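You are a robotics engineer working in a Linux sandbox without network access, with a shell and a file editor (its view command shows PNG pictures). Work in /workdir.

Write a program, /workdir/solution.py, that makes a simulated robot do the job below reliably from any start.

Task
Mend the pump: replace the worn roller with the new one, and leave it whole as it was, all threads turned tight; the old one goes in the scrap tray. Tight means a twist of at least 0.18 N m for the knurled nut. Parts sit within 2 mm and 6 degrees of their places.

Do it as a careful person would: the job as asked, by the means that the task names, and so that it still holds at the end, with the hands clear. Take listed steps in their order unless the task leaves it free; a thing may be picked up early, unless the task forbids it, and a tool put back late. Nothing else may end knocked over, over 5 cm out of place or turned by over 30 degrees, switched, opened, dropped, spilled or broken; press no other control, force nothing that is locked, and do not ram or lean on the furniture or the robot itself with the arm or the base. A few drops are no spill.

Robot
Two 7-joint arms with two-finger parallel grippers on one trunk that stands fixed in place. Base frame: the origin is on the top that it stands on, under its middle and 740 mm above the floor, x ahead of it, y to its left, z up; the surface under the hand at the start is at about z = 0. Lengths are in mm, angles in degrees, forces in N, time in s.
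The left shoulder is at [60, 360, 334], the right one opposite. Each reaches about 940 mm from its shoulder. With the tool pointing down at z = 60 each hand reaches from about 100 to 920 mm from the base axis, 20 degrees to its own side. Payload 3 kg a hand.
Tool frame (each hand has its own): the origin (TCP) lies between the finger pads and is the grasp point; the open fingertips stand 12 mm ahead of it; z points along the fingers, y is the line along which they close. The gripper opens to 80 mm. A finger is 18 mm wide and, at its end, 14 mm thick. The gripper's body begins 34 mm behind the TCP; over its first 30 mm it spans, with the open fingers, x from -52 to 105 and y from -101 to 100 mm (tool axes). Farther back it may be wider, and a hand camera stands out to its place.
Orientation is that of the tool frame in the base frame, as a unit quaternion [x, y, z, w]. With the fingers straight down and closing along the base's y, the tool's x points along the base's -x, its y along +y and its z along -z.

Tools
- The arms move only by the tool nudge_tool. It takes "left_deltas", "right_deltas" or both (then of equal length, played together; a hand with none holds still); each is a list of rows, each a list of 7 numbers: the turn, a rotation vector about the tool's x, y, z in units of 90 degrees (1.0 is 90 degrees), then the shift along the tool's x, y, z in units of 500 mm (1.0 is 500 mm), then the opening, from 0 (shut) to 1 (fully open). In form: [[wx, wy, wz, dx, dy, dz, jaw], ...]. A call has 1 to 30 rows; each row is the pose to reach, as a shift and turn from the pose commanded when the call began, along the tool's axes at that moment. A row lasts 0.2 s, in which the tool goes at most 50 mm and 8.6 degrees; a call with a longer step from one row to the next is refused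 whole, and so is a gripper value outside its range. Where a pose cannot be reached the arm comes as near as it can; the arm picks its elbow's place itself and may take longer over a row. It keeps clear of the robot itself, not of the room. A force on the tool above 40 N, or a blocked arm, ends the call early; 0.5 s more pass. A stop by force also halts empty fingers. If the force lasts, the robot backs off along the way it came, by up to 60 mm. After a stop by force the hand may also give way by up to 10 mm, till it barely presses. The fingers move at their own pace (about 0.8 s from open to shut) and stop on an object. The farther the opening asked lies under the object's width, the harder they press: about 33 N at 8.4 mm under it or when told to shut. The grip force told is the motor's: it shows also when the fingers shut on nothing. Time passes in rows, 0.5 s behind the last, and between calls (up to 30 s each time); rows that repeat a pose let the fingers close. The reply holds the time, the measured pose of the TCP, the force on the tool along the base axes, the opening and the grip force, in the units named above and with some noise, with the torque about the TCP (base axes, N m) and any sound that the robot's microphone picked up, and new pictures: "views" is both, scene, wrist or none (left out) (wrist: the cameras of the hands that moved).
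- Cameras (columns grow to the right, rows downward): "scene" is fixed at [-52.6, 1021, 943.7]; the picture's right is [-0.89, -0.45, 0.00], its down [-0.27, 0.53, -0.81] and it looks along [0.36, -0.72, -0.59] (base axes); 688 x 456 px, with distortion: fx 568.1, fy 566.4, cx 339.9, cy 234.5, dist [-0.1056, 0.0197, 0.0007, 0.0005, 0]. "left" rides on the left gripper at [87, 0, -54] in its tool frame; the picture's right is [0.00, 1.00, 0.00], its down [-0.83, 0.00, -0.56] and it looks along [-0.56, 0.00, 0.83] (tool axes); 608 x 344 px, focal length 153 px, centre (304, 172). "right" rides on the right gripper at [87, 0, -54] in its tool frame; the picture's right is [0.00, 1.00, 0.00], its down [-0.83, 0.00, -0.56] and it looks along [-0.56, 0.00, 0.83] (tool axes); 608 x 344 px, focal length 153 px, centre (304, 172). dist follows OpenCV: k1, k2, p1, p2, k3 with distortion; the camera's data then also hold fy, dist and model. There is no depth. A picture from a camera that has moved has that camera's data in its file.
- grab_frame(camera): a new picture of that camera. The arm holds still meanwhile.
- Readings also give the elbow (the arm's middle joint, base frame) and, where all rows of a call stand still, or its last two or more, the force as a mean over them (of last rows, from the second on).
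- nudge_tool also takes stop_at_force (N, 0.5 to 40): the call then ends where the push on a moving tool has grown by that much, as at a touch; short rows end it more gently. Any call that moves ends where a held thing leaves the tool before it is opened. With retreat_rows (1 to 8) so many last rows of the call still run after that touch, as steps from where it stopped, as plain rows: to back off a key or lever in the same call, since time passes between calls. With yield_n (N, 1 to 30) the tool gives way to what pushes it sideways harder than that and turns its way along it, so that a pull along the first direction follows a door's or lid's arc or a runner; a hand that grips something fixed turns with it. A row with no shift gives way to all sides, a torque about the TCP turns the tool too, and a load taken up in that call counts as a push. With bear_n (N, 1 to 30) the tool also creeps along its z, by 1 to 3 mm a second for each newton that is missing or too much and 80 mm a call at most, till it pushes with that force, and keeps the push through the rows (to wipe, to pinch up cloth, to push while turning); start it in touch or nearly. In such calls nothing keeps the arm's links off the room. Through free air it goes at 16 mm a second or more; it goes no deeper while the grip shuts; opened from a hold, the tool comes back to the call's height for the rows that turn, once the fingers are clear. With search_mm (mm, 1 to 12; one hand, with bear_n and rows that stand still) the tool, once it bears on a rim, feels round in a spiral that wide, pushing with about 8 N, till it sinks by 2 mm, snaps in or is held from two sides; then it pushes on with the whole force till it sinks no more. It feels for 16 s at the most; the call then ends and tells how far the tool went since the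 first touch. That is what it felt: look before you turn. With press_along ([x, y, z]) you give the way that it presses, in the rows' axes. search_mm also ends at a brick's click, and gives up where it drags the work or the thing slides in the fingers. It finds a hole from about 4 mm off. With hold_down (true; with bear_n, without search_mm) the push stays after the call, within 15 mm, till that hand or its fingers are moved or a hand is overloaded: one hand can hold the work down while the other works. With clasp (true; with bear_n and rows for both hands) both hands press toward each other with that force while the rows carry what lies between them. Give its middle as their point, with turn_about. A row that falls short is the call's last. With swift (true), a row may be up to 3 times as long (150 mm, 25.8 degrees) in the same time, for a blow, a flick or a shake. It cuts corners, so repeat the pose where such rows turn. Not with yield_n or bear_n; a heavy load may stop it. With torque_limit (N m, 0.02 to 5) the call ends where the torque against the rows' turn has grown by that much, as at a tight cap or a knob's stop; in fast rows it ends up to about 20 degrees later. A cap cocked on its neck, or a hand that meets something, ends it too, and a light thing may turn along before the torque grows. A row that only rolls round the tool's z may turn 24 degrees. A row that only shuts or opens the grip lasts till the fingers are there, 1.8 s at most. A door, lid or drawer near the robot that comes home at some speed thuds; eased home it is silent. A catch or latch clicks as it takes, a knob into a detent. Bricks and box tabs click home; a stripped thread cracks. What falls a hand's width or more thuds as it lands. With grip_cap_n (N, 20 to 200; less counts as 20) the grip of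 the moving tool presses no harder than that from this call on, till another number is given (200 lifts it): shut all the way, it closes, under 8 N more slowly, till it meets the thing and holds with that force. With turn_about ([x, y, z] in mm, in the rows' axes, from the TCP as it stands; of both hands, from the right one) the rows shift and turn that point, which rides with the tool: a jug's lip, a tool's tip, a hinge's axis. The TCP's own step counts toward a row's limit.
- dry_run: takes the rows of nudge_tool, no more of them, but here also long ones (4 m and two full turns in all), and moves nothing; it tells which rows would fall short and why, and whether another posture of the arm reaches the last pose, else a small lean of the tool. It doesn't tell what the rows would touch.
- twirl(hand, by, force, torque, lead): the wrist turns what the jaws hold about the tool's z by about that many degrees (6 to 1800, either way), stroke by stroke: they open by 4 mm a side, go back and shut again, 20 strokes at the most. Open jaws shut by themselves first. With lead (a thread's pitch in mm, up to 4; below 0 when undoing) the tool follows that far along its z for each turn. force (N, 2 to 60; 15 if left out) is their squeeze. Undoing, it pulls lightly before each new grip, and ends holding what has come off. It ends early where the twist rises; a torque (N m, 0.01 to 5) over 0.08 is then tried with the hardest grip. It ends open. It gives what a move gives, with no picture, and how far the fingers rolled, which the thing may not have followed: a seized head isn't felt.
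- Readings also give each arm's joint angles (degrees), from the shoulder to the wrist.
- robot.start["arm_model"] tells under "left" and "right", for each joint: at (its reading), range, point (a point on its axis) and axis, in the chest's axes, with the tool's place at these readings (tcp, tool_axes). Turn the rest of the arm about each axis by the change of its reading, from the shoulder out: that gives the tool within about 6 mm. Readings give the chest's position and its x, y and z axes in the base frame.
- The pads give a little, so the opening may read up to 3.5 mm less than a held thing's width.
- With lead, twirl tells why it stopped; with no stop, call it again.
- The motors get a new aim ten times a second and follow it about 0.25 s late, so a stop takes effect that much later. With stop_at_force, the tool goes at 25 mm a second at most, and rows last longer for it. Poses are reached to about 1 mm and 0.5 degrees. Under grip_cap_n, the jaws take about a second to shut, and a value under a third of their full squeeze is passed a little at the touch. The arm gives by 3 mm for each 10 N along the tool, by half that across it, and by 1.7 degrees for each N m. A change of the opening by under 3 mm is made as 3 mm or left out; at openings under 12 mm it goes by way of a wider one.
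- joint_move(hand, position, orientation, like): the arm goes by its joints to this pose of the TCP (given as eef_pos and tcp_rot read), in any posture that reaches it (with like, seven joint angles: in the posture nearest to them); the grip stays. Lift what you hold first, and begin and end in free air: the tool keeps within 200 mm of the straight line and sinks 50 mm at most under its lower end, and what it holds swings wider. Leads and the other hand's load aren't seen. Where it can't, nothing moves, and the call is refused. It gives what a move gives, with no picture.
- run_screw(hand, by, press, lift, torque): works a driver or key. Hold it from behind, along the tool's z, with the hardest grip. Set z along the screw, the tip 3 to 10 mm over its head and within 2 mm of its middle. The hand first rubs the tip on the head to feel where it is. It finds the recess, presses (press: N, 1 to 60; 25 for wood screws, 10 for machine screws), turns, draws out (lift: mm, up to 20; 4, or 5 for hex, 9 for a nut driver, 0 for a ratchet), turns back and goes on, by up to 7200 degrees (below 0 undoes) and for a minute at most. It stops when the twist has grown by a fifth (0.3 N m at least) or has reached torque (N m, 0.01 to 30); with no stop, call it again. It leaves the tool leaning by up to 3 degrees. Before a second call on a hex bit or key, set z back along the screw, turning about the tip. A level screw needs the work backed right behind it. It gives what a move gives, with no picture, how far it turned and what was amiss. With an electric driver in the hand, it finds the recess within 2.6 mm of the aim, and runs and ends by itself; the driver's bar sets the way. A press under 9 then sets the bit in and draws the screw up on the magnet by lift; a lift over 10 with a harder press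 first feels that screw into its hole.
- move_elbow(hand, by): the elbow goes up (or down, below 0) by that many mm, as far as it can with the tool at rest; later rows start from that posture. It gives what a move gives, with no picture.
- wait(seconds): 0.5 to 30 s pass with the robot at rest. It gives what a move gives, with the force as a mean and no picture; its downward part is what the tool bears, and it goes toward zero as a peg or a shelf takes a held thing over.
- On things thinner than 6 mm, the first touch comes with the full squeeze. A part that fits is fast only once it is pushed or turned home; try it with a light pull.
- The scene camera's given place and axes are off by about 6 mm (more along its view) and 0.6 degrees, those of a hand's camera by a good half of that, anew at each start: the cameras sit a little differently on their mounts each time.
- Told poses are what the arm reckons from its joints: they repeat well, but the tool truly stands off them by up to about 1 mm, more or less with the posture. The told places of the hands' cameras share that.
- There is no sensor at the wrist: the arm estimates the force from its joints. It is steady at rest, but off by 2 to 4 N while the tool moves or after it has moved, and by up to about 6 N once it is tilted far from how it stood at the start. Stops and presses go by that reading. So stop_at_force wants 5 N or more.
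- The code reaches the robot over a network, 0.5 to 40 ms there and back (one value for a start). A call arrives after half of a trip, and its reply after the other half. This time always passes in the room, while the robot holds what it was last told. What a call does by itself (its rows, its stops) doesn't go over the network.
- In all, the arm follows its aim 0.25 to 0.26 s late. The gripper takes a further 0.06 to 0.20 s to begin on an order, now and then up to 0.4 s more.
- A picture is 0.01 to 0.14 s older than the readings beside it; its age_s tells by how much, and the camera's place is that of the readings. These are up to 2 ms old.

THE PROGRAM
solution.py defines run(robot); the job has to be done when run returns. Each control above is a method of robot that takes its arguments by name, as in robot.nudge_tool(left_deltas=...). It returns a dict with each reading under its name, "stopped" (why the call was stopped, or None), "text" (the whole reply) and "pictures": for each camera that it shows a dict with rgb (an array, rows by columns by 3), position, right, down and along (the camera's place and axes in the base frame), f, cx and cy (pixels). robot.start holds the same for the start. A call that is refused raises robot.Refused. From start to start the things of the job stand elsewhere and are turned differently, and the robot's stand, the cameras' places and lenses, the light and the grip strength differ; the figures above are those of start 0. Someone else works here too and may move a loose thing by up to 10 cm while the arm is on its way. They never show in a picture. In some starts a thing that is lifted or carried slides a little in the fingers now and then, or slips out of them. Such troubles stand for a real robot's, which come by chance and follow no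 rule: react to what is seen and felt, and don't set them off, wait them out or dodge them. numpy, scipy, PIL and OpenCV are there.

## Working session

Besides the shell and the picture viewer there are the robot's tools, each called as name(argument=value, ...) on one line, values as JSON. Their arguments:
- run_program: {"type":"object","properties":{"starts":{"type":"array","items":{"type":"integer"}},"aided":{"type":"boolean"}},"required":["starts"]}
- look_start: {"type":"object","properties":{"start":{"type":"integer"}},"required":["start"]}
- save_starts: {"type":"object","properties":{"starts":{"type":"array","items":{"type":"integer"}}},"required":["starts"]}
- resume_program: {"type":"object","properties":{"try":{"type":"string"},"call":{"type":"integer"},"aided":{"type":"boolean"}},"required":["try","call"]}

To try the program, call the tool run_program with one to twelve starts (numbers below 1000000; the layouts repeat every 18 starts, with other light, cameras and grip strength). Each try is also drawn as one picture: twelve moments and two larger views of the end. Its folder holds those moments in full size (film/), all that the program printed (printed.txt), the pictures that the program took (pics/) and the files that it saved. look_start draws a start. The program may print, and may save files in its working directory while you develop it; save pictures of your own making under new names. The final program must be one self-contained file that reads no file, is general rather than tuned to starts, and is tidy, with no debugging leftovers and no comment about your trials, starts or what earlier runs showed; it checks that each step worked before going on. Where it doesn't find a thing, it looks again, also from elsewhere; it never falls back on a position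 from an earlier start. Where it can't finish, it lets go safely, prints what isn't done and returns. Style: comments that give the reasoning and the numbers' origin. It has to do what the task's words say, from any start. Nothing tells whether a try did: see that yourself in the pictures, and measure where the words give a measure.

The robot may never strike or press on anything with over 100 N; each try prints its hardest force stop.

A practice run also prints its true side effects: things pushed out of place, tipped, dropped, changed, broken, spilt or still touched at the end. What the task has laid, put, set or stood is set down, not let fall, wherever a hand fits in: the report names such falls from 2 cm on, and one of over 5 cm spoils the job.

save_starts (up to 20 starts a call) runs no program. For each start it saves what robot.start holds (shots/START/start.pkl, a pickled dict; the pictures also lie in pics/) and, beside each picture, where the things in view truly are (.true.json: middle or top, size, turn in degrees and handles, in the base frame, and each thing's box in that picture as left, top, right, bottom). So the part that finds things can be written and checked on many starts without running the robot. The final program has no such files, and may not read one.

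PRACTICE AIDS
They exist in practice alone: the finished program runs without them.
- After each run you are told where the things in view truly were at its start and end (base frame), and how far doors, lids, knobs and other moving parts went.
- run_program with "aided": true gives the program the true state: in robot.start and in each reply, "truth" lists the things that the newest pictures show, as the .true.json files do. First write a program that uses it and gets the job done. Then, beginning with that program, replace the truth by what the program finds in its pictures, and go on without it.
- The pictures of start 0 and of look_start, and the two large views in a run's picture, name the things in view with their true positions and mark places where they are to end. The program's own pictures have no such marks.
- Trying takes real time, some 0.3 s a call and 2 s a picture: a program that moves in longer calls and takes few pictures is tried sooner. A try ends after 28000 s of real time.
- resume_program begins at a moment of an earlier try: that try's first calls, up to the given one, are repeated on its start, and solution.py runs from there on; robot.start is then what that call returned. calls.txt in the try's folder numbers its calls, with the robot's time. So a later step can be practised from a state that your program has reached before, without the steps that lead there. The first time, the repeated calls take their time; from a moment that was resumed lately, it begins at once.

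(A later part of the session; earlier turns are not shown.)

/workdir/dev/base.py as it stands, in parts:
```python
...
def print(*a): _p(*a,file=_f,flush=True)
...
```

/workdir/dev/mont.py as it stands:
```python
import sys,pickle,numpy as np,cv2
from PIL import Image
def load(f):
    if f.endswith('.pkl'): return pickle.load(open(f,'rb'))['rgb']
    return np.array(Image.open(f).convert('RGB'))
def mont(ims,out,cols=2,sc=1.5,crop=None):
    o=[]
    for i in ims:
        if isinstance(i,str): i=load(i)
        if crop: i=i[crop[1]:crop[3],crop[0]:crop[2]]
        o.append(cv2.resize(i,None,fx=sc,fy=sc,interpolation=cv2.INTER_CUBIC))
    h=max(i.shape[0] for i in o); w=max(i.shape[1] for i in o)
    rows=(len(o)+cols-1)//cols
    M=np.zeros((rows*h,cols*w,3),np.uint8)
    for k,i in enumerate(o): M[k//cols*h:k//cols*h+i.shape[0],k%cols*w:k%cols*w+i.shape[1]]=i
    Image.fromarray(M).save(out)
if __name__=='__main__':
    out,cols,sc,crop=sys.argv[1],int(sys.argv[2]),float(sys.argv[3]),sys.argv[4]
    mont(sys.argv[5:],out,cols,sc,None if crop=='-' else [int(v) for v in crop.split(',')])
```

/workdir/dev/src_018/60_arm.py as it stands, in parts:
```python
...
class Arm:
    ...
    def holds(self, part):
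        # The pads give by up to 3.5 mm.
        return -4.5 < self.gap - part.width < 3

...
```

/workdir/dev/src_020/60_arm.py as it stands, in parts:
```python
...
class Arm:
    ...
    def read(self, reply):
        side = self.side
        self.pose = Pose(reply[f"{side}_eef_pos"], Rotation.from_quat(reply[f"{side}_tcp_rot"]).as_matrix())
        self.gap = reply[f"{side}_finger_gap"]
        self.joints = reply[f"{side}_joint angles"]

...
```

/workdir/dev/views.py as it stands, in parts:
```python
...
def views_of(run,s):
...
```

```bash
cd /workdir && cat src/10_geometry.py src/20_shapes.py src/30_vision.py
```

```text
import contextlib
import copy
import itertools

import cv2
import numpy as np
from scipy.spatial.transform import Rotation


# ------------------------------------------------------------------ geometry

UP = np.array([0.0, 0.0, 1.0])


def turn(axis, degrees):
    return Rotation.from_euler(axis, degrees, degrees=True).as_matrix()


def wrap(degrees, period=360.0):
    return (degrees + period / 2) % period - period / 2


def unit(v):
    return v / (np.linalg.norm(v, axis=-1, keepdims=True) + 1e-12)


def heading(v):
    return float(np.degrees(np.arctan2(v[1], v[0])))


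def flat_distance(a, b):
    return float(np.hypot(a[0] - b[0], a[1] - b[1]))


def grid(x0, x1, y0, y1, step, z=0.0):
    """Points on a level plane, as an array of x by y by 3."""
    x, y = np.meshgrid(np.arange(x0, x1 + 0.1, step), np.arange(y0, y1 + 0.1, step), indexing="ij")
    return np.stack([x, y, np.full(x.shape, float(z))], -1)


class Pose:
    """A rigid placement. `a @ b` chains two, and calling one maps points."""

    def __init__(self, p=(0, 0, 0), R=None):
        self.p = np.array(p, float)
        self.R = np.eye(3) if R is None else np.array(R, float)

    @staticmethod
    def level(x, y, z=0.0, yaw=0.0):
        return Pose((x, y, z), turn("z", yaw))

    def __call__(self, points):
        return np.asarray(points, float) @ self.R.T + self.p

    def __matmul__(self, other):
        return Pose(self(other.p), self.R @ other.R)

    def inverse(self):
        return Pose(-self.R.T @ self.p, self.R.T)

    def nudged(self, step):
        """Shifted by step[:3] mm and turned by step[3:] degrees about its own origin."""
        spin = cv2.Rodrigues(np.radians(np.asarray(step[3:], float)))[0]
        return Pose(self.p + step[:3], spin @ self.R)

    @property
    def yaw(self):
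        return heading(self.R[:, 0])

    @property
    def tilt(self):
        return float(np.degrees(np.arccos(np.clip(self.R[2, 2], -1, 1))))


def hand_pose(point, yaw, pitch=0.0):
    """The tool pointing down. At yaw 0 its camera is on the robot's side; pitch 34 aims that straight down."""
    return Pose(point, turn("z", yaw) @ np.diag([-1.0, 1.0, -1.0]) @ turn("y", pitch))


def hand_yaw(tool):
    return heading(tool.R[:, 1]) - 90


def hand_pitch(tool):
    return heading((-tool.R[2, 2], tool.R[2, 0]))


def lean_of(tool):
    return 180 - tool.tilt


def is_upright(pose):
    return pose.tilt < 5


def backed(tool, by):
    return tool @ Pose((0, 0, -by))


def raised(pose, by):
    return Pose(pose.p + by * UP, pose.R)


def at_height(pose, z):
    return raised(pose, z - pose.p[2])


def angle_between(a, b):
    return float(np.degrees(Rotation.from_matrix(a.R.T @ b.R).magnitude()))


def is_near(a, b):
    """Whether two sightings of a thing agree, so that what was planned for one still holds."""
    return flat_distance(a.p, b.p) < 8 and angle_between(a, b) < 10


# -------------------------------------------------------------------- shapes

# Colour directions in which the inside of an outline exceeds its outside.
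# Differences of channels ignore shading; ANY takes every kind of step.
DARK = (-0.58, -0.58, -0.58)
RED = (1.0, -0.6, -0.4)
YELLOW = (0.8, 0.5, -1.3)
BLUE = (-1.3, -0.1, 0.9)
ANY = (0.0, 0.0, 0.0)


def ring(corners, radius, spacing):
    """Points and outward normals round a convex polygon grown by a radius."""
    corners = np.array(corners, float).reshape(-1, 2)
    if len(corners) == 1:
        count = max(12, int(2 * np.pi * radius / spacing))
        angles = (np.arange(count) + 0.5) * 2 * np.pi / count
        normals = np.c_[np.cos(angles), np.sin(angles)]
        return corners + radius * normals, normals
    points, normals = [], []
    for i, here in enumerate(corners):
        after = corners[(i + 1) % len(corners)]
        begin = np.radians(heading(here - corners[i - 1]) - 90)
        sweep = np.radians((heading(after - here) - heading(here - corners[i - 1])) % 360)
        count = max(2, int(sweep * radius / spacing))
        for a in begin + sweep * (np.arange(count) + 0.5) / count:
            normals.append([np.cos(a), np.sin(a)])
            points.append(here + radius * np.array(normals[-1]))
        side = np.array([np.cos(begin + sweep), np.sin(begin + sweep)])
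        count = max(1, int(np.linalg.norm(after - here) / spacing))
        for t in (np.arange(count) + 0.5) / count:
            normals.append(side)
            points.append(here + t * (after - here) + radius * side)
    return np.array(points), np.array(normals)


def lifted(xy, z):
    return np.c_[xy, np.full(len(xy), float(z))]


def samples(points, along, out, colour):
    """Edge samples, a row each: place, tangent, outward direction, colour step."""
    points = np.asarray(points, float).reshape(-1, 3)
    return np.hstack([points] + [np.broadcast_to(v, points.shape) for v in (along, out, colour)])


class Prism:
    """A convex solid: a rounded polygon drawn out along z. Without a colour it only hides."""

    def __init__(self, corners, radius, z0, z1, colour=None, spacing=2.0, foot=True, crease=False):
        self.xy, self.normals = ring(corners, radius, spacing)
        self.z0, self.z1, self.colour = z0, z1, colour
        self.spacing, self.foot, self.crease = spacing, foot, crease
        _, keep = np.unique(np.round(np.arctan2(*self.normals.T[::-1]) / 0.2), return_index=True)
        sides = np.c_[self.normals[keep], np.zeros(len(keep)), (self.xy * self.normals).sum(1)[keep]]
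        self.planes = np.vstack([sides, [0, 0, 1, z1], [0, 0, -1, -z0]])

    def edges(self, eye):
        """The outline seen from eye: where a face turned to it meets one turned away."""
        if self.colour is None:
            return []
        facing = ((eye[:2] - self.xy) * self.normals).sum(1)
        front = facing > 0
        out = lifted(self.normals, 0)
        along = np.cross(UP, out)
        rows = []
        for z, sign in ((self.z1, 1), (self.z0, -1))[:2 if self.foot else 1]:
            seen = sign * (eye[2] - z) > 0
            rim = front != seen
            rows.append(samples(lifted(self.xy[rim], z), along[rim], out[rim] + sign * UP, self.colour))
            if seen and self.crease:
                rows.append(samples(lifted(self.xy[front], z), along[front], out[front], ANY))
        count = max(1, int((self.z1 - self.z0) / self.spacing))
        heights = self.z0 + (self.z1 - self.z0) * (np.arange(count) + 0.5) / count
        for i in np.flatnonzero(front != np.roll(front, 1)):
            t = facing[i] / (facing[i] - facing[i - 1])
            xy = self.xy[i] + t * (self.xy[i - 1] - self.xy[i])
            rows.append(samples(np.c_[np.tile(xy, (count, 1)), heights], UP, out[i], self.colour))
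        return rows

    def rim(self):
        return lifted(self.xy, self.z1)

    def hides(self, points, eye, grow):
        """Whether the solid, grown by some mm, lies between each point and the eye."""
        room = self.planes[:, 3] + grow - points @ self.planes[:, :3].T
        rate = (eye - points) @ self.planes[:, :3].T
        t = room / np.where(np.abs(rate) < 1e-9, 1e-9, rate)
        enter = np.where(rate < 0, t, 0).max(1)
        leave = np.where(rate >= 0, t, 1).min(1)
        return np.maximum(enter, 0.004) < leave


def cylinder(x, y, radius, z0, z1, colour=None, **options):
    return Prism([(x, y)], radius, z0, z1, colour, **options)


def box(x0, x1, y0, y1, z0, z1, radius=0.5, colour=None, **options):
    x0, x1, y0, y1 = x0 + radius, x1 - radius, y0 + radius, y1 - radius
    return Prism([(x0, y0), (x1, y0), (x1, y1), (x0, y1)], radius, z0, z1, colour, **options)


class Mark:
    """A circle, or an arc of one, on a face that looks up (side 1) or down (side -1)."""

    planes = None

    def __init__(self, x, y, radius, z, colour, side=1, arc=(0, 360), spacing=1.5, inward=False):
        xy, normals = ring([(x, y)], radius, spacing)
        keep = (np.degrees(np.arctan2(normals[:, 1], normals[:, 0])) - arc[0]) % 360 <= arc[1] - arc[0]
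        out = lifted(normals[keep], 0)
        self.rows = samples(lifted(xy[keep], z), np.cross(UP, out), -out if inward else out, colour)
        self.z, self.side = z, side

    def edges(self, eye):
        return [self.rows] if self.side * (eye[2] - self.z) > 5 else []

    def rim(self):
        return self.rows[:, :3]


class Hose:
    """A round hose along a line of points: its two flanks as the eye sees them."""

    planes = None

    def __init__(self, line, radius, colour):
        line = np.array(line, float)
        self.points, self.along = (line[1:] + line[:-1]) / 2, unit(np.diff(line, axis=0))
        self.radius, self.colour = radius, colour

    def edges(self, eye):
        out = unit(np.cross(self.along, eye - self.points))
        return [samples(self.points + s * self.radius * out, self.along, s * out, self.colour) for s in (1, -1)]

    def rim(self):
        return self.points + self.radius * UP


# ------------------------------------------------------------------ pictures

class Mount:
    """How a hand camera truly sits (a small shift and turn of its told pose) and tints."""

    def __init__(self):
        self.error = np.zeros(6)
        self.known = False
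        self.table_colour = None


def gripper_solids(gap):
    """The fingers and the gripper's body in the tool frame, as they block the camera's view."""
    solids = [box(-18, 18, -102, 102, -90, -36)]
    for side in (-1, 1):
        for x, near, far, z0, z1 in ((9, 0, 15, -10, 12), (10, 5, 21, -22, -8), (11, 6, 28, -36, -20)):
            y0, y1 = sorted((side * (gap / 2 + near), side * (gap / 2 + far)))
            solids.append(box(-x, x, y0, y1, z0, z1))
    return solids


class View:
    """One hand-camera picture, with the poses of the camera and the tool."""

    def __init__(self, picture, mount, tool, gap):
        self.rgb = cv2.GaussianBlur(np.asarray(picture["rgb"], np.float32), (0, 0), 0.5)
        axes = np.array([picture["right"], picture["down"], picture["along"]], float).T
        self.told = Pose(picture["position"], Rotation.from_matrix(axes).as_matrix())
        self.f, self.centre = picture["f"], np.array([picture["cx"], picture["cy"]], float) - 0.5
        self.mount, self.tool, self.gripper = mount, tool, gripper_solids(gap)

    def camera(self, error=None):
        return self.told @ Pose().nudged(self.mount.error if error is None else error)

    def from_tool(self):
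        """The same view with the tool frame as its world, for what the fingers hold."""
        view = copy.copy(self)
        view.told, view.tool = self.tool.inverse() @ self.told, Pose()
        return view

    def project(self, points, camera=None):
        camera = camera or self.camera()
        local = (np.asarray(points, float) - camera.p) @ camera.R
        return self.centre + self.f * local[..., :2] / np.maximum(local[..., 2:], 1.0)

    def on_plane(self, pixels, z):
        """Where the rays through these pixels meet the level plane at height z."""
        camera = self.camera()
        slopes = (np.asarray(pixels, float) - self.centre) / self.f
        rays = np.concatenate([slopes, np.ones(slopes.shape[:-1] + (1,))], -1) @ camera.R.T
        return camera.p + rays * (z - camera.p[2]) / np.minimum(rays[..., 2:], -1e-3)

    def sees(self, points, things=(), margin=4):
        """Which points are in the picture and not behind the gripper or the (shape, pose) things."""
        points = np.asarray(points, float).reshape(-1, 3)
        camera, pixels = self.camera(), self.project(points)
        height, width = self.rgb.shape[:2]
        clear = ((points - camera.p) @ camera.R[:, 2] > 20) & (pixels >= margin).all(1)
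        clear &= (pixels[:, 0] < width - margin) & (pixels[:, 1] < height - margin)
        slack = 0.8 if self.mount.known else 4.0
        for shape, pose, grow in [(self.gripper, self.tool, slack)] + [(s, p, -0.3) for s, p in things]:
            back = pose.inverse()
            local, eye = back(points), back(camera.p)
            for solid in shape:
                if solid.planes is not None and clear.any():
                    clear[clear] = ~solid.hides(local[clear], eye, grow)
        return clear

    def colours(self, pixels):
        """The colours at these pixel places, interpolated."""
        pixels = np.asarray(pixels, np.float32)
        flat = pixels.reshape(-1, 2)
        padded = np.resize(flat, (len(flat) // 512 + 1, 512, 2))
        found = cv2.remap(self.rgb, padded, None, cv2.INTER_CUBIC, borderMode=cv2.BORDER_REPLICATE)
        return found.reshape(-1, 3)[:len(flat)].reshape(pixels.shape[:-1] + (3,))

    def tints(self):
        """Per pixel how much lighter, greener and warmer than the table it is, as logarithms.

        Ratios to the table's own colour are free of the camera's cast, and the last
        two also of shadows. The table fills most of the work area in a camera's first view.
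        """
        if self.mount.table_colour is None:
            spots = grid(100, 450, -350, 450, 10).reshape(-1, 3)
            colours = np.log(self.colours(self.project(spots[self.sees(spots)])).clip(0) + 4)
            self.mount.table_colour = np.median(colours - colours[:, 1:2], 0) + np.median(colours[:, 1])
        r, g, b = np.moveaxis(np.log(cv2.GaussianBlur(self.rgb, (0, 0), 1.0) + 4) - self.mount.table_colour, 2, 0)
        return (r + g + b) / 3, g - (r + b) / 2, r - b

    def open_pixels(self, things, z):
        """A mask of the pixels that show the plane at height z past the gripper and the things."""
        height, width = self.rgb.shape[:2]
        pixels = np.stack(np.meshgrid(np.arange(1, width, 3), np.arange(1, height, 3)), -1)
        points = self.on_plane(pixels, z)
        clear = self.sees(points, things).reshape(points.shape[:2]) & (np.abs(points[..., :2]) < 900).all(2)
        return cv2.resize(clear.astype(np.uint8), (width, height), interpolation=cv2.INTER_NEAREST) > 0


# -------------------------------------------------------------- edge fitting

def outline(view, shape, pose, others=()):
    """The edge samples of a shape that this view shows, in the shape's frame."""
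    eye = pose.inverse()(view.camera().p)
    rows = np.vstack([np.zeros((0, 12))] + [r for solid in shape for r in solid.edges(eye)])
    return rows[view.sees(pose(rows[:, :3]), [(shape, pose), *others])]


def edge_profiles(view, rows, pose, reach):
    """The colour step across each sample, at half-pixel offsets up to `reach` either way."""
    pixels = view.project(pose(rows[:, :3]))
    along = unit(view.project(pose(rows[:, :3] + 0.1 * rows[:, 3:6])) - pixels)
    normals = along[:, ::-1] * (1, -1)
    outward = view.project(pose(rows[:, :3] + 0.1 * rows[:, 6:9])) - pixels
    normals *= np.where((normals * outward).sum(1) < 0, -1, 1)[:, None]
    offsets = np.arange(-2 * reach - 2, 2 * reach + 3) / 2
    places = pixels[:, None] + offsets[None, :, None] * normals[:, None]
    colour = sum(view.colours(places + k * along[:, None]) for k in (-0.8, 0, 0.8)) / 3
    steps = colour[:, :-4] - colour[:, 4:]
    grey = steps.mean(2, keepdims=True)
    size = np.sqrt(3 * grey[..., 0] ** 2 + 4 * ((steps - grey) ** 2).sum(2))
    signed = np.einsum("nkc,nc->nk", steps, rows[:, 9:])
    return pixels, normals, offsets[2:-2], np.where(rows[:, 9:].any(1)[:, None], signed, size)


def match_edges(view, rows, pose, reach):
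    """For each sample the edge found next to it: pixel, normal and weight (0 for none)."""
    pixels, normals, offsets, steps = edge_profiles(view, rows, pose, reach)
    middle = steps[:, 1:-1]
    peaks = (middle >= steps[:, :-2]) & (middle > steps[:, 2:]) & (middle > 0)
    # A near edge beats a stronger one at the end of the search.
    liking = np.sqrt(np.abs(middle)) * np.exp(-(offsets[1:-1] / reach) ** 2) * peaks
    index, k = np.arange(len(rows)), liking.argmax(1) + 1
    before, top, after = (steps[index, k + d] for d in (-1, 0, 1))
    shift = offsets[k] + 0.25 * (before - after) / np.minimum(before - 2 * top + after, -1e-6)
    # Steps under 6 grey levels are grain; from 30 on an edge counts fully.
    weight = np.clip((top - 6) / 24, 0, 1) * (liking.max(1) > 0)
    return pixels + np.clip(shift, -reach, reach)[:, None] * normals, normals, weight


LEVEL = (30, 30, 0, 0, 0, 20)        # a thing that stands level: x, y and yaw are open
ROUND = (30, 30, 0, 0, 0, 0)         # the same where its yaw does not show
MOUNT = (4, 4, 4, 0.4, 0.4, 0.4)     # a hand camera's mounting error, as the task gives it


def fit(views, shape, pose, spread=LEVEL, others=(), reaches=(5, 3, 2, 2), mount=None):
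    """Moves a shape until its outline lies on the edges in the views.

    `spread` tells how far each of x, y, z and the three turns may be off (0 holds it).
    With `mount`, that camera's error is fitted too. Returns the pose and the share
    of the outline that was found within a pixel.
    """
    spread = np.array(spread, float)
    free, start, step = spread > 0, pose, np.zeros(6)
    for reach in reaches:
        matches = []
        for view in views:
            rows = outline(view, shape, pose, others)
            if len(rows):
                matches.append((view, rows[:, :3], *match_edges(view, rows, pose, reach)))
        if sum((m[4] > 0).sum() for m in matches) < 8:
            return pose, 0.0

        def misses(x):
            step[free] = x[:free.sum()]
            trial, error = start.nudged(step), x[free.sum():] if mount else None
            return np.concatenate([((view.project(trial(points), view.camera(error)) - found) * normals).sum(1)
                                   for view, points, found, normals, _ in matches])

        # Gauss-Newton with Cauchy weights; neighbouring samples share their errors,
        # so each counts as good to about a pixel against the spreads.
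        weights = np.concatenate([m[4] for m in matches])
        prior = 1 / np.r_[spread[free], MOUNT if mount else ()] ** 2
        x = np.r_[step[free], mount.error if mount else ()]
        miss = misses(x)
        slopes = np.array([(misses(x + 0.01 * e) - miss) / 0.01 for e in np.eye(len(x))]).reshape(-1, len(miss)).T
        change = np.zeros(len(x))
        for scale in np.geomspace(reach, 0.2 * reach, 6):
            w = weights / (1 + ((miss + slopes @ change) / scale) ** 2)
            change = -np.linalg.solve(slopes.T @ (slopes * w[:, None]) + np.diag(prior),
                                      slopes.T @ (w * miss) + prior * x)
        miss = misses(x + change)
        pose = start.nudged(step)
        if mount:
            mount.error = (x + change)[free.sum():]
    return pose, float(np.mean((np.abs(miss) < 1.0) & (weights > 0.1)))
```

```bash
cd /workdir && cat src/40_models.py dev/hooks.py; ls dev; cat dev/ed.py dev/fits.py dev/replay.py
```

```text
# -------------------------------------------------------- the pump and parts

# Sizes are the pump's own, measured on pictures of it. The pump's frame has its origin on
# the table under the rotor, x along the bridge, and the label and worn roller towards -y.
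# A part's frame has its origin at the foot of its axis.
PINS = [24 * turn("z", angle)[:2, 0] for angle in (-90, 30, 150)]
STUD_X, STUD_TOP, PIN_TOP, DECK = 66.0, 129.0, 106.0, 64.5
TRAY_FLOOR = 4.0


def nut_shape(x=0.0, y=0.0, z=0.0):
    return [cylinder(x, y, 12.55, z + 6.2, z + 18, DARK), cylinder(x, y, 8, z, z + 6.2, DARK),
            Mark(x, y, 3.1, z + 18, DARK)]


def bridge_shape(x=0.0, y=0.0, z=0.0):
    return [box(x - 77.9, x + 77.9, y - 14.9, y + 14.9, z, z + 8, 12.6, ANY, spacing=3),
            cylinder(x, y, 13.43, z + 8, z + 24, YELLOW), Mark(x, y, 8.32, z + 24, ANY),
            *(Mark(x + s * STUD_X, y, 3.4, z + 8, ANY, spacing=1.0) for s in (-1, 1))]


def plate_shape(x=0.0, y=0.0, z=0.0):
    holes = [(x + px, y + py) for px, py in PINS]
    return [Prism(holes, 7.5, z, z + 4.6, RED), cylinder(x, y, 7.75, z + 4.6, z + 24.4, RED),
            *(Mark(*hole, 3.0, z + 4.6, RED, inward=True, spacing=1.0) for hole in holes)]


def roller_shape(x=0.0, y=0.0, z=0.0):
    return [cylinder(x, y, 10.5, z, z + 26, ANY, spacing=1.5, crease=True),
            Mark(x, y, 3.3, z + 26, DARK, spacing=1.0), Mark(x, y, 3.3, z, DARK, side=-1, spacing=1.0)]


def pump_shape():
    """What stays on the pump: housing, rotor, track, hose, posts, studs, pins, two good rollers."""
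    solids = [box(-100, 100, -70, 70, 4, DECK, 3, ANY, spacing=5, foot=False),
              cylinder(0, 0, 35.4, DECK, 76.15, ANY, spacing=3, foot=False),
              Mark(0, 0, 49.9, 86.9, BLUE, arc=(3, 177), spacing=3),
              Mark(0, 0, 42.3, 86.9, BLUE, arc=(3, 177), spacing=3, inward=True),
              cylinder(*PINS[0], 2.83, 76, PIN_TOP, ANY, foot=False)]
    for side, pin in zip((1, -1), PINS[1:]):
        solids += [Hose([(side * 39.6, y, 83.1) for y in np.linspace(-45, 0, 16)], 3.7, YELLOW),
                   cylinder(side * STUD_X, 0, 6.9, DECK, 108.6, ANY, foot=False),
                   cylinder(side * STUD_X, 0, 2.92, 108.6, 127, ANY, foot=False),
                   cylinder(*pin, 10.5, 76, 102, ANY, foot=False, crease=True)]
    return solids


def tray_shape():
    return [box(-60, 60, -45, 45, 26, 30, 9, RED, spacing=4), box(-57, 57, -42, 42, 0, 26, 9, RED, spacing=4)]


# What each thing looks like next to the table, from the (light, green, warm) tints.
def is_table(light, green, warm):
    return (green > -0.016) & (green < 0.05) & (np.abs(warm) < 0.08)


def is_white(light, green, warm):
    return (green < -0.016) & (green > -0.1) & (np.abs(warm) < 0.15)


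def is_black(light, green, warm):
    return (light < -0.6) & (green < -0.01) & (np.abs(warm) < 0.25)


def is_red(light, green, warm):
    return (green < -0.25) & (warm > 0.5)


def is_brass(light, green, warm):
    return (green > 0.08) & (warm > 0.58)


def is_brown(light, green, warm):
    return (np.abs(green + 0.05) < 0.15) & (warm > 0.45)


# ------------------------------------------------------------------- finding

def patches(view, looks, area, z, things=(), alone=False):
    """Where patches of a colour lie on the plane at height z, if they cover about `area` mm².

    With `alone`, only those that have mostly table round them.
    """
    tints, shown = view.tints(), view.open_pixels(things, z)
    mask = cv2.morphologyEx((looks(*tints) & shown).astype(np.uint8), cv2.MORPH_CLOSE, np.ones((3, 3)))
    table = is_table(*tints)
    count, labels, stats, _ = cv2.connectedComponentsWithStats(mask)
    found = []
    for label in np.flatnonzero(stats[1:, cv2.CC_STAT_AREA] >= 10) + 1:
        patch = (labels == label).astype(np.uint8)
        hull = cv2.convexHull(view.on_plane(cv2.findNonZero(patch)[:, 0], z)[:, :2].astype(np.float32))
        # Half hidden it shows less; seen from the side or with its shadow, a few times more.
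        if not 0.25 * area < cv2.contourArea(hull) < 5 * area:
            continue
        border = (cv2.dilate(patch, np.ones((17, 17))) > cv2.dilate(patch, np.ones((5, 5)))) & shown
        if not alone or (table & border).sum() > 0.6 * border.sum():
            found.append(np.r_[cv2.minAreaRect(hull)[0], z])
    return found


def likeness(view, shape, pose, others):
    """A quick score of how much edge lies within three pixels of the shape's outline."""
    rows = outline(view, shape, pose, others)
    if len(rows) < 12:
        return 0.0
    _, _, offsets, steps = edge_profiles(view, rows, pose, 3)
    return float((np.clip(steps / 40, 0, 1) * np.exp(-(offsets / 4) ** 2)).max(1).mean())


def best_fit(view, shape, guesses, spread, others=(), tries=3):
    """Fits the shape from the likeliest of the guessed poses. Returns the best pose and its share."""
    ranked = sorted(guesses, key=lambda pose: -likeness(view, shape, pose, others))
    fits = [fit([view], shape, pose, spread, others, reaches=(7, 5, 3, 2, 2)) for pose in ranked[:tries]]
    return max(fits, key=lambda result: result[1], default=(None, 0.0))


def shown_share(view, shape, pose, others=()):
    """How much of a shape's outline this view shows."""
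    eye = pose.inverse()(view.camera().p)
    return len(outline(view, shape, pose, others)) / sum(len(r) for solid in shape for r in solid.edges(eye))


# ======================= development hooks (not part of the final program)
import pickle as _pickle, time as _time, traceback as _tb, os as _os
np.set_printoptions(suppress=True, precision=1, linewidth=250)
_log = open('log.txt', 'w'); _depth = [0]; _now = [0.0, 0]; _views = {}
def _say(*a): print(f'{_now[1]:3d} {_now[0]:6.1f}', ' ' * _depth[0], *a, file=_log, flush=True)
def _fmt(v):
    if isinstance(v, Pose): return f'[{v.p[0]:.1f} {v.p[1]:.1f} {v.p[2]:.1f} y{v.yaw:.1f} t{v.tilt:.1f}]'
    if isinstance(v, Thing): return v.name
    if isinstance(v, View): return f'view{getattr(v, "n", "")}'
    if isinstance(v, (float, np.floating)): return f'{v:.2f}'
    if isinstance(v, (tuple, list)): return '(' + ' '.join(_fmt(x) for x in v[:4]) + ')'
    if isinstance(v, Arm): return v.side
    if callable(v): return ''
    return str(v)
def _trace(cls, name, enter=True, extra=None):
    f = getattr(cls, name)
    def g(self, *a, **k):
        if enter: _say(name, *map(_fmt, a))
        _depth[0] += 1
        try: r = f(self, *a, **k)
        except Trouble as e:
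            if not hasattr(e, 'said'): _say('!!', type(e).__name__, e); e.said = 1
            raise
        finally: _depth[0] -= 1
        if extra: _say('=', name, extra(self, r, *a))
        elif r is not None and not isinstance(r, View): _say('=', name, _fmt(r))
        return r
    setattr(cls, name, g)
_last = {}
_fit0 = fit
def fit(views, shape, pose, *a, **k):
    r = _fit0(views, shape, pose, *a, **k); _last['fit'] = r; return r
_quiet = ('suits', 'grasps', 'serves', 'steps', 'turn_nut', 'persist', 'rise', 'best_arm', 'lean_for', 'tool_for', 'stroke', 'regrip', 'use', 'over_pump', 'travel', 'observe', 'lookouts', 'place_of', 'turns_at_pump', 'nut_grasp', 'mend', 'note_held', 'measure_hold', 'calibrate', 'choose_arm')
for _n, _f in list(vars(Job).items()):
    if callable(_f) and not _n.startswith(('_', 'plan_')) and _n not in _quiet: _trace(Job, _n)
_trace(Job, 'calibrate', True, lambda s, r: f'{s.arm.side} {np.round(s.arm.mount.error,2).tolist()} {_fmt(s.scene.pump.pose)} {_last["fit"][1]:.2f}')
_trace(Job, 'measure_hold', False, lambda s, r, p, v: f'{_fmt(v)} {p.name} grip-point {p.held((0,0,p.grip))} axis {p.held.R[:,2]*57.3} yaw {hand_yaw(p.held.inverse()):.1f} {_last["fit"][1]:.2f}')
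_trace(Thing, 'follow', False, lambda s, r, v, *a: f'{s.name} {_fmt(v)} {_fmt(_last["fit"])}')
_trace(Thing, 'search', False, lambda s, r, v, *a: f'{s.name} {_fmt(v)} {r} {_fmt(s.pose)} ' + ' '.join(_cands))
_cands = []
_best0 = best_fit
def best_fit(*a, **k):
    r = _best0(*a, **k)
    if r[0] is not None: _cands.append(f'{r[0].p[0]:.0f},{r[0].p[1]:.0f},{r[0].p[2]:.0f}/t{r[0].tilt:.0f}:{r[1]:.2f}')
    return r
_search0 = Thing.search
def _search(self, *a):
    _cands.clear(); return _search0(self, *a)
Thing.search = _search
_look0 = Arm.look
def _look(self):
    v = _look0(self); v.n = _now[1]; _views[v.n] = v; return v
Arm.look = _look
class _Proxy:
    def __init__(s, robot, replay=None, upto=0):
        s.robot, s.Refused, s.rec, s.replay, s.upto = robot, robot.Refused, open('record.pkl', 'wb'), replay, upto
        s.start = replay[0][2] if replay else robot.start
        s.keep('start', {}, s.start)
    def keep(s, name, kw, r):
        r = dict(r); r['pictures'] = {c: {**p, 'rgb': cv2.imencode('.png', np.asarray(p['rgb']))[1]} for c, p in (r.get('pictures') or {}).items() if name != 'start'}
        _pickle.dump((name, kw, r), s.rec); s.rec.flush()
    def __getattr__(s, name):
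        def call(**kw):
            _now[1] += 1
            if _now[1] <= s.upto:
                n0, k0, r = s.replay[_now[1]]
                if n0 != name: raise SystemExit(f'replay diverges at {_now[1]}: {n0} != {name}')
            else:
                try: r = getattr(s.robot, name)(**kw)
                except s.Refused as e: _say('REFUSED', name, kw.get('position'), str(e)[:200]); _pickle.dump((name, kw, {'refused': str(e), 'pictures': {}}), s.rec); raise
            if 'refused' in r: raise s.Refused(r['refused'])
            s.keep(name, kw, r); _now[0] = r.get('time_s', _now[0])
            if r.get('truth') and name == 'grab_frame':
                _say('T', '; '.join(f"{t['name']} {t.get('centre')} {t.get('yaw')} {t.get('tilt','')}" for t in r['truth'] if t['name'] not in ('leaflet',)))
            if name != 'grab_frame':
                side = kw.get('hand') or ('left' if 'left_deltas' in kw else 'right')
                more = ' | '.join(l for l in r['text'].split('\n') if not l.startswith(('left_', 'right_', 'chest', 'time_s')) and 'joints allow' not in l and 'stops so far' not in l)
                if name == 'move_elbow': more = ''
                opts = {k: v for k, v in kw.items() if k not in ('views', 'hand') and 'deltas' not in k}
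                R = Rotation.from_quat(r[side + '_tcp_rot']).as_matrix()
                _say('.', name[:5], side[0], len(kw.get(side + '_deltas', [])), ' '.join(f'{k[:4]}={v}' for k, v in opts.items() if k != 'grip_cap_n' and not isinstance(v, list)), np.array(r[side + '_eef_pos']), f'y{hand_yaw(Pose(R=R)):.1f} t{180-Pose(R=R).tilt:.1f}',
                     'F', np.array(r[side + '_ft_force']), f"Tz {r[side+'_torque'][2]:.2f} g {r[side+'_finger_gap']}/{r[side+'_grasp_force']:.0f}", 'q', np.round(r[side + '_joint angles']).astype(int)[[0, 2, 3, 4, 6] if name == 'joint_move' else [2, 3, 4, 6]], more[:260])
            return r
        return call
def _load(path):
    out = []
    with open(path, 'rb') as f:
        while True:
            try: n, k, r = _pickle.load(f)
            except (EOFError, _pickle.UnpicklingError): return out
            for p in r['pictures'].values(): p['rgb'] = cv2.imdecode(p['rgb'], -1)
            out.append((n, k, r))
#INJECT
_run0 = run
_RESUME = None
def run(robot):
    t = _time.process_time()
    try: _run0(_Proxy(robot, *((_load(_RESUME[0]), _RESUME[1]) if _RESUME else ())))
    except Exception:
        _say(_tb.format_exc()); print('CRASH', _tb.format_exc()[-300:])
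    _say('END cpu', round(_time.process_time() - t))
base.py
dims.pkl
dims.py
dims2.py
drops.py
ed.py
ev
exp012.py
fits.py
hooks.py
inj_tumble.py
lg
mont.py
reach.py
replay.py
src_011
src_017
src_018
src_020
t_cal.py
t_grasp.py
t_grasp2.py
t_pump.py
t_spot.py
util.py
views.py
S='/workdir/src/50_scene.py'; A='/workdir/src/60_arm.py'; J='/workdir/src/70_job.py'; M='/workdir/src/40_models.py'; V='/workdir/src/30_vision.py'
def sub(path, old, new):
    s=open(path).read(); assert s.count(old)==1, (path, s.count(old), old[:60]); open(path,'w').write(s.replace(old,new))
def between(path, a, b, new):
    s=open(path).read(); i=s.index(a); j=s.index(b,i); open(path,'w').write(s[:i]+new+s[j:])
import sys,re,glob
for d in sorted(glob.glob(f'/workdir/runs/{sys.argv[1]}_start*')):
    L=open(d+'/log.txt').read().split('\n'); out=[]; cur=None
    for j,l in enumerate(L):
        m=re.search(r' put_on (.*?) \d+\.\d+',l)
        if m: cur=m[1]; out.append(cur.replace('knurled ','').replace('roller plate','plate').replace('new ','')+':')
        if cur and re.search(r'nudge . \d+ stop=8',l) and 'TOUCH' in l.replace('changed by as much','TOUCH'):
            z=float(re.search(r'\[\s*\S+\s+\S+\s+(\S+?)\s*\]',l)[1])
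            if z>95: out[-1]+=f'{z:.0f},'
        if cur and 'sear=' in l: out[-1]+='S'+re.search(r'first touch: (\[.*?\])',l)[1].replace(' ','') if 'first touch: [' in l else 'S?'
        if ' release ' in l and cur and out[-1][-1]!=':' : cur=None
    print(d.split('start')[1],*out)
"""offline replay of a recorded try with the present source, up to where it diverges"""
exec(open('/workdir/dev/util.py').read())
class Stop(Exception): pass
class Replay:
    class Refused(Exception): pass
    def __init__(s,R,upto=None): s.R,s.i,s.start,s.upto=R,0,R[0][2],upto or len(R)-1
    def __getattr__(s,name):
        def call(**kw):
            if s.i>=s.upto or s.R[s.i+1][0]!=name: raise Stop(s.i)
            s.i+=1; r=dict(s.R[s.i][2])
            if 'refused' in r: raise s.Refused(r['refused'])
            r['pictures']={c:{**p,'rgb':cv2.imdecode(p['rgb'],-1)} for c,p in r['pictures'].items()}
            return r
        return call
def replay(run,start,upto=None,fn='mend'):
    robot=Replay(rec(run,start),upto); job=Job(robot)
    try: getattr(job,fn)()
    except (Stop,Trouble) as e: pass
    return job,robot
def truth(R,i,name):
    for j in range(i,-1,-1):
        for t in R[j][2].get('truth') or []:
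            if t['name']==name: return t
```

```bash
cd /workdir && python3 dev/fits.py 020; python3 dev/fits.py 019; cat dev/util.py | head -60; cat dev/lg dev/views.py; grep -h "measure_hold.*nut" runs/020_start*/log.txt | head -80 | cut -c1-130
```

```text
84 roller:101, plate:124, bridge:131, nut 1:140, nut 2:147,147,S[-1.4,-2.7,-6.2]
85 roller:101, plate: plate:
86 roller:100, plate:124, bridge:131, nut 1:140, nut 2:140,
87 roller: plate:124, bridge:132, nut 1:140, nut 2:140,
88 roller:103, plate:124, bridge:132, nut 1:146,146,S[-0.7,-2.3,-5.9] nut 2:140,
89 roller:102, plate:124, bridge:132, nut 1:140, nut 2:147,147,S[-0.9,-2.1,-6.2]
90 roller:132,132,S[-3.1,-1.8,-32.1] plate:130,128,S[-1.3,-0.3,-0.1] bridge:131, nut 1:140, nut 2:140,
91 roller:100, plate: bridge:130, nut 1:140, nut 2:144,140,
92 roller:101, plate:129,129,S[-0.8,-0.4,-5.0] bridge: bridge:135, nut 1:140, nut 2:140,
93 roller:102, plate:129,124, bridge:131, nut 1:140, nut 2:140,
94 roller:104,S[-0.5,-0.3,-0.3] plate:130,129,S[-0.2,0.2,-5.1] bridge:133, nut 1:140, nut 2:140,
95 roller: plate:124, bridge:151,132, nut 1:140, nut 2:145,145,S[-0.6,-1.5,-4.8]
72 roller:131,130,S[-0.3,-0.1,-10.3] plate:125, bridge:130, nut 1:140, nut 2:140,
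73 roller:133,133,S[0.5,-1.0,-29.9] plate:124, bridge:131, nut 1:147,146,S[-1.1,2.3,-6.1] nut 2:140,
74 roller:131,101, plate:124, bridge:131, nut 1:147,146,S[-1.9,2.2,-6.1] nut 2:145,146,S[-0.3,-0.8,-4.6]
75 roller:
76 roller:101, plate:125, bridge: bridge:131, nut 1:140, nut 2:140,
77 roller:100, plate:124, bridge:131, nut 1:144,145,S[0.0,-1.1,-4.8] nut 2:145,145,S[-0.1,-1.1,-4.8]
78 roller:101, plate:125, bridge:132, nut 1:146,145,S[-1.4,0.3,-5.0] nut 2:140,
79 roller:101, plate:124, bridge:132, nut 1:141, nut 2:141,
80
81 roller:101, plate:124, bridge:131, nut 1:146,145,S[-0.7,-0.1,-4.3] nut 2:144,140,
82 roller:121,131,S[-0.9,-1.1,-29.3] plate:129,124, bridge: nut 1:140, nut 2:140,
83 roller:101, plate:125, bridge:131, nut 1:140, nut 2:140,
import sys,glob,pickle,json,os
sys.path.insert(0,'/workdir/dev')
from mont import mont
for f in sorted(glob.glob('/workdir/src/*.py')): exec(compile(open(f).read(),f,'exec'))
np.set_printoptions(suppress=True,precision=2,linewidth=200)
def loadview(f,mount):
    d=pickle.load(open(f,'rb'))
    v=View(d,mount,Pose(d['p'],d['R']),d['gap']); v.d=d; return v
def draw(view,items,sc=4,pad=12,box=None,others=(),reach=0):
    """items: (shape,pose)"""
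    pts=[]
    for sh,po in items:
        r=outline(view,sh,po,[o for o in list(items)+list(others) if o[0] is not sh or o[1] is not po])
        if len(r): pts.append(view.project(po(r[:,:3])))
    P=np.vstack(pts) if pts else np.array([[0,0],[607,343]])
    if box is None:
        x0,y0=np.maximum(P.min(0)-pad,0).astype(int); x1,y1=np.minimum(P.max(0)+pad,[608,344]).astype(int)
    else: x0,y0,x1,y1=box
    im=cv2.resize(np.ascontiguousarray(view.d['rgb'][y0:y1,x0:x1]),None,fx=sc,fy=sc,interpolation=cv2.INTER_CUBIC)
    for p in (P-[x0,y0]+.5)*sc-.5 if pts else []:
        cv2.circle(im,(int(p[0]*16),int(p[1]*16)),16,(0,255,255),-1,cv2.LINE_AA,4)
    return im
def load_record(path):
    out=[]
    with open(path,'rb') as f:
        while True:
            try: n,k,r=pickle.load(f)
            except (EOFError,pickle.UnpicklingError): return out
            out.append((n,k,r))
def rec(run,start): return load_record(f'/workdir/runs/{run}_start{start}/record.pkl')
def rgb_of(r): return [cv2.imdecode(p['rgb'],-1) for p in r['pictures'].values()][0]
#!/bin/bash
# lg run start from to [width] : compact log lines by call number
awk -v a=$3 -v b=$4 '$1>=a && $1<=b' /workdir/runs/$1_start$2/log.txt | grep -v " T " | sed -E 's/ +/ /g; s/\[ /[/g; s/nudge //; s/ \((left|right) hand\)//; s/hand out of reach, approached as far as the arm can: row [0-9]+/SHORT/; s/the force on the tool changed by as much as was asked.*/TOUCH/; s/\(the readings are from.*//' | cut -c1-${5:-170}
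exec(open('/workdir/dev/replay.py').read())
import re
def views_of(run,s):
    R=rec(run,s); log=open(f'/workdir/runs/{run}_start{s}/log.txt').read()
    mounts={'left':Mount(),'right':Mount()}
    for m in re.finditer(r'= calibrate (left|right) (\[.*?\])',log): mounts[m[1]].error=np.array(eval(m[2])); mounts[m[1]].known=True
    last=R[0][2]; out={}
    for i,(n,k,r) in enumerate(R):
        if n=='grab_frame':
            c=k['camera']; p={**r['pictures'][c]}; p['rgb']=cv2.imdecode(p['rgb'],-1)
            v=View(p,mounts[c],Pose(last[c+'_eef_pos'],Rotation.from_quat(last[c+'_tcp_rot']).as_matrix()),last[c+'_finger_gap']); v.d=p; v.truth=r.get('truth'); v.side=c
            if mounts[c].table_colour is None: v.tints()
            out[i]=v
        elif 'left_eef_pos' in r: last=r
    return R,log,out
108  168.4    = measure_hold view108 knurled nut 1 grip-point [-1.9  0.1 -0.4] axis [  0.2   0.3 -57.3] yaw -11.0 0.90
192  309.1    = measure_hold view192 knurled nut 2 grip-point [-1.3 -0.1  0.6] axis [ -0.6   0.1 -57.3] yaw -25.9 0.86
367  574.3     = measure_hold view367 knurled nut 1 grip-point [-0.7 -0.1  0.3] axis [ -1.2   0.1 -57.3] yaw -15.1 0.66
477  748.3     = measure_hold view477 knurled nut 2 grip-point [-3.  -0.2  2.9] axis [  1.   -0.2 -57.3] yaw -29.9 0.88
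485  756.5     = measure_hold view485 knurled nut 2 grip-point [-3.  -0.3  2.5] axis [  1.3  -0.2 -57.3] yaw -29.9 0.88
118  188.5    = measure_hold view118 knurled nut 1 grip-point [ 0.  -0.1  0.5] axis [  0.   -0.  -57.3] yaw -170.2 0.73
203  329.7    = measure_hold view203 knurled nut 2 grip-point [-1.3 -0.  -0.1] axis [  0.4   0.  -57.3] yaw -175.1 0.85
156  290.9    = measure_hold view156 knurled nut 1 grip-point [-0.7  0.1  0. ] axis [-12.3   0.1 -56. ] yaw -240.1 0.80
242  435.6    = measure_hold view242 knurled nut 2 grip-point [0.4 0.1 0.7] axis [  0.3   0.  -57.3] yaw -171.1 0.84
403  680.6     = measure_hold view403 knurled nut 1 grip-point [-0.9 -0.   0.5] axis [-12.8  -0.2 -55.9] yaw 45.1 0.75
543  940.5     = measure_hold view543 knurled nut 2 grip-point [-1.2 -0.1  0.2] axis [  0.5  -0.  -57.3] yaw -165.0 0.54
116  186.5    = measure_hold view116 knurled nut 1 grip-point [-1.1  0.1  0.5] axis [ -0.2   0.1 -57.3] yaw -170.5 0.80
201  328.4    = measure_hold view201 knurled nut 2 grip-point [-1.   0.1 -0.1] axis [  0.2   0.1 -57.3] yaw -162.6 0.83
375  591.5     = measure_hold view375 knurled nut 1 grip-point [-0.6  0.   0.1] axis [ -0.2   0.3 -57.3] yaw -165.0 0.82
503  777.4     = measure_hold view503 knurled nut 2 grip-point [-1.3 -0.   0.4] axis [ -0.2  -0.2 -57.3] yaw -165.0 0.82
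107  161.2    = measure_hold view107 knurled nut 1 grip-point [-1.4 -0.   0.5] axis [ -0.6   0.  -57.3] yaw -18.8 0.75
194  302.4    = measure_hold view194 knurled nut 2 grip-point [-1.6 -0.1 -0.1] axis [ -0.3   0.  -57.3] yaw -30.5 0.88
352  556.8     = measure_hold view352 knurled nut 1 grip-point [-3.7 -0.1  2.4] axis [  0.1  -0.1 -57.3] yaw -15.4 0.76
360  564.4     = measure_hold view360 knurled nut 1 grip-point [-4.1  0.   2.2] axis [  0.2  -0.  -57.3] yaw -15.4 0.72
466  734.2     = measure_hold view466 knurled nut 2 grip-point [-1.2 -0.1  1.1] axis [ -1.   -0.  -57.3] yaw -30.1 0.79
115  179.9    = measure_hold view115 knurled nut 1 grip-point [-0.9  0.2 -0.1] axis [  0.2   0.  -57.3] yaw -158.4 0.78
200  323.8    = measure_hold view200 knurled nut 2 grip-point [-0.9  0.  -0.7] axis [  0.7  -0.2 -57.3] yaw -172.3 0.67
391  611.3     = measure_hold view391 knurled nut 1 grip-point [-0.6 -0.2  0.4] axis [  5.3  -0.5 -57.1] yaw 59.7 0.85
532  878.5     = measure_hold view532 knurled nut 2 grip-point [-3.4  0.1  2.3] axis [  0.9   0.4 -57.3] yaw 14.9 0.80
540  886.5     = measure_hold view540 knurled nut 2 grip-point [-2.3  0.   2.2] axis [  1.3   0.4 -57.3] yaw 14.9 0.81
115  183.2    = measure_hold view115 knurled nut 1 grip-point [-1.3  0.  -0. ] axis [  0.2   0.  -57.3] yaw -162.1 0.77
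133  215.0    = measure_hold view133 knurled nut 1 grip-point [-2.2  0.2  0.6] axis [ -0.1   0.2 -57.3] yaw -255.0 0.75
219  357.1    = measure_hold view219 knurled nut 2 grip-point [-0.9 -0.1  0.2] axis [  0.   -0.2 -57.3] yaw -175.6 0.90
436  682.6     = measure_hold view436 knurled nut 1 grip-point [-1.3  0.1  0.6] axis [  0.1  -0.1 -57.3] yaw -255.1 0.84
549  855.6     = measure_hold view549 knurled nut 2 grip-point [-0.2  0.1  0.5] axis [ -0.5  -0.1 -57.3] yaw -210.2 0.65
116  186.4    = measure_hold view116 knurled nut 1 grip-point [-1.2 -0.1  0.1] axis [  0.1   0.2 -57.3] yaw -161.1 0.88
200  328.9    = measure_hold view200 knurled nut 2 grip-point [-1.   0.2  0.1] axis [  0.2   0.2 -57.3] yaw -168.5 0.86
375  600.1     = measure_hold view375 knurled nut 1 grip-point [-1.8 -0.   0.6] axis [ -0.8  -0.  -57.3] yaw -164.8 0.85
484  771.8     = measure_hold view484 knurled nut 2 grip-point [-1.1 -0.   0.4] axis [ -0.2  -0.1 -57.3] yaw -164.9 0.77
492  779.8     = measure_hold view492 knurled nut 2 grip-point [-1.6  0.   0.5] axis [ -0.2  -0.1 -57.3] yaw -164.9 0.77
113  183.5    = measure_hold view113 knurled nut 1 grip-point [-0.4  0.1  0.4] axis [  0.2   0.1 -57.3] yaw -156.7 0.83
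197  324.4    = measure_hold view197 knurled nut 2 grip-point [-1.2 -0.1  0.2] axis [  0.    0.1 -57.3] yaw -169.1 0.75
467  733.8     = measure_hold view467 knurled nut 1 grip-point [-1.7  0.   0.6] axis [ -0.2   0.2 -57.3] yaw -150.2 0.76
576  910.5     = measure_hold view576 knurled nut 2 grip-point [-1.5 -0.1  0.2] axis [ -0.3  -0.1 -57.3] yaw -165.0 0.72
116  179.8    = measure_hold view116 knurled nut 1 grip-point [-1.5  0.1  0.1] axis [ -0.4   0.1 -57.3] yaw -169.0 0.78
138  221.1    = measure_hold view138 knurled nut 1 grip-point [-0.   0.2  0.3] axis [ -0.    0.1 -57.3] yaw 45.0 0.80
222  364.5    = measure_hold view222 knurled nut 2 grip-point [-1.5  0.2  0. ] axis [  0.3  -0.  -57.3] yaw -176.4 0.82
422  661.3     = measure_hold view422 knurled nut 1 grip-point [-1.3 -0.1  0. ] axis [ -0.3  -0.1 -57.3] yaw -60.1 0.80
532  834.9     = measure_hold view532 knurled nut 2 grip-point [-0.7  0.  -0.2] axis [  0.1  -0.2 -57.3] yaw -180.1 0.70
118  198.7    = measure_hold view118 knurled nut 1 grip-point [-0.6 -0.1 -0.3] axis [  0.6   0.  -57.3] yaw -163.2 0.80
202  338.1    = measure_hold view202 knurled nut 2 grip-point [-0.4 -0.1  0. ] axis [  0.3  -0.1 -57.3] yaw -171.5 0.78
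379  609.5     = measure_hold view379 knurled nut 1 grip-point [-0.8 -0.2  0.5] axis [ -0.2  -0.4 -57.3] yaw -165.1 0.80
491  783.9     = measure_hold view491 knurled nut 2 grip-point [-0.2 -0.1  0.2] axis [ -0.2   0.3 -57.3] yaw -165.4 0.73
113  182.2    = measure_hold view113 knurled nut 1 grip-point [-0.9 -0.1  0.3] axis [ -0.1   0.1 -57.3] yaw -173.1 0.84
198  323.1    = measure_hold view198 knurled nut 2 grip-point [-0.8 -0.1  0.2] axis [  0.3   0.  -57.3] yaw -182.2 0.87
398  621.9     = measure_hold view398 knurled nut 1 grip-point [-3.4  0.1  2.3] axis [  1.1  -0.  -57.3] yaw -180.0 0.90
507  788.7     = measure_hold view507 knurled nut 2 grip-point [-0.9 -0.1  0.4] axis [ -0.6  -0.2 -57.3] yaw -179.9 0.80
514  795.6     = measure_hold view514 knurled nut 2 grip-point [-1.  -0.1  1.1] axis [ -0.7  -0.2 -57.3] yaw -179.9 0.58
```

```bash
cd /workdir && cat > dev/t_hold.py <<'EOF'
exec(open('/workdir/dev/views.py').read())
import sys
rows=[]
for run in sys.argv[1:]:
  for d in sorted(glob.glob(f'/workdir/runs/{run}_start*')):
    s=d.split('start')[1]
    try: R,log,V=views_of(run,s)
    except Exception as e: print(s,e); continue
    for m in re.finditer(r'measure_hold view(\d+) (.*?) grip-point \[(.*?)\] axis \[(.*?)\] yaw (\S+) (\S+)',log):
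        n=int(m[1]); v=V[n]; name=m[2]
        rows.append((run,s,n,name,np.array(m[3].split(),float),np.array(m[4].split(),float),float(m[6]),v))
pickle.dump([(a,b,c,d,e,f,g,{'pic':v.d,'tool':(v.tool.p,v.tool.R),'err':v.mount.error,'truth':v.truth,'gap':None}) for a,b,c,d,e,f,g,v in rows],open('/tmp/holds.pkl','wb'))
print(rows[0][-1].truth)
EOF
python3 dev/t_hold.py 019 020
```

```text
[{'name': 'media pump', 'centre': [278.0, 132.0, 65.0], 'size': [200.0, 140.0, 129.0], 'yaw': -38.0, 'tilt': 0, 'foot_top_z': [0.0, 129.0]}, {'name': 'roller', 'centre': [301.0, 129.0, 89.0], 'size': [21.0, 21.0, 26.0], 'yaw': -38.0, 'tilt': 0, 'foot_top_z': [76.0, 102.0]}, {'name': 'roller', 'centre': [269.0, 154.0, 89.0], 'size': [21.0, 21.0, 26.0], 'yaw': -38.0, 'tilt': 0, 'foot_top_z': [76.0, 102.0]}, {'name': 'roller', 'centre': [348.0, -120.0, 13.0], 'size': [21.0, 21.0, 26.0], 'yaw': -138.0, 'tilt': 0, 'foot_top_z': [0.0, 26.0]}, {'name': 'roller plate', 'centre': [274.0, 127.0, 116.0], 'size': [57.0, 51.0, 27.0], 'yaw': -38.0, 'tilt': 0, 'foot_top_z': [102.0, 129.0]}, {'name': 'bearing bridge', 'centre': [278.0, 132.0, 121.0], 'size': [156.0, 30.0, 24.0], 'yaw': -38.0, 'tilt': 0, 'foot_top_z': [109.0, 133.0]}, {'name': 'knurled nut', 'centre': [340.0, 280.0, 172.0], 'size': [26.0, 26.0, 18.0], 'yaw': -122.0, 'tilt': 0, 'foot_top_z': [163.0, 182.0]}, {'name': 'knurled nut', 'centre': [329.0, 91.0, 126.0], 'size': [26.0, 26.0, 18.0], 'yaw': -38.0, 'tilt': 0, 'foot_top_z': [117.0, 135.0]}, {'name': 'worn roller', 'centre': [263.0, 113.0, 89.0], 'size': [21.0, 21.0, 26.0], 'yaw': -38.0, 'tilt': 0, 'foot_top_z': [76.0, 102.0]}, {'name': 'scrap tray', 'top': [224.0, -209.0, 4.0], 'size': [110.0, 80.0], 'yaw': -9.0}, {'name': 'leaflet', 'centre': [610.0, -41.0, 133.0], 'size': [420.0,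 193.0, 265.0], 'yaw': -109.0, 'tilt': 0, 'foot_top_z': [0.0, 265.0]}]
```

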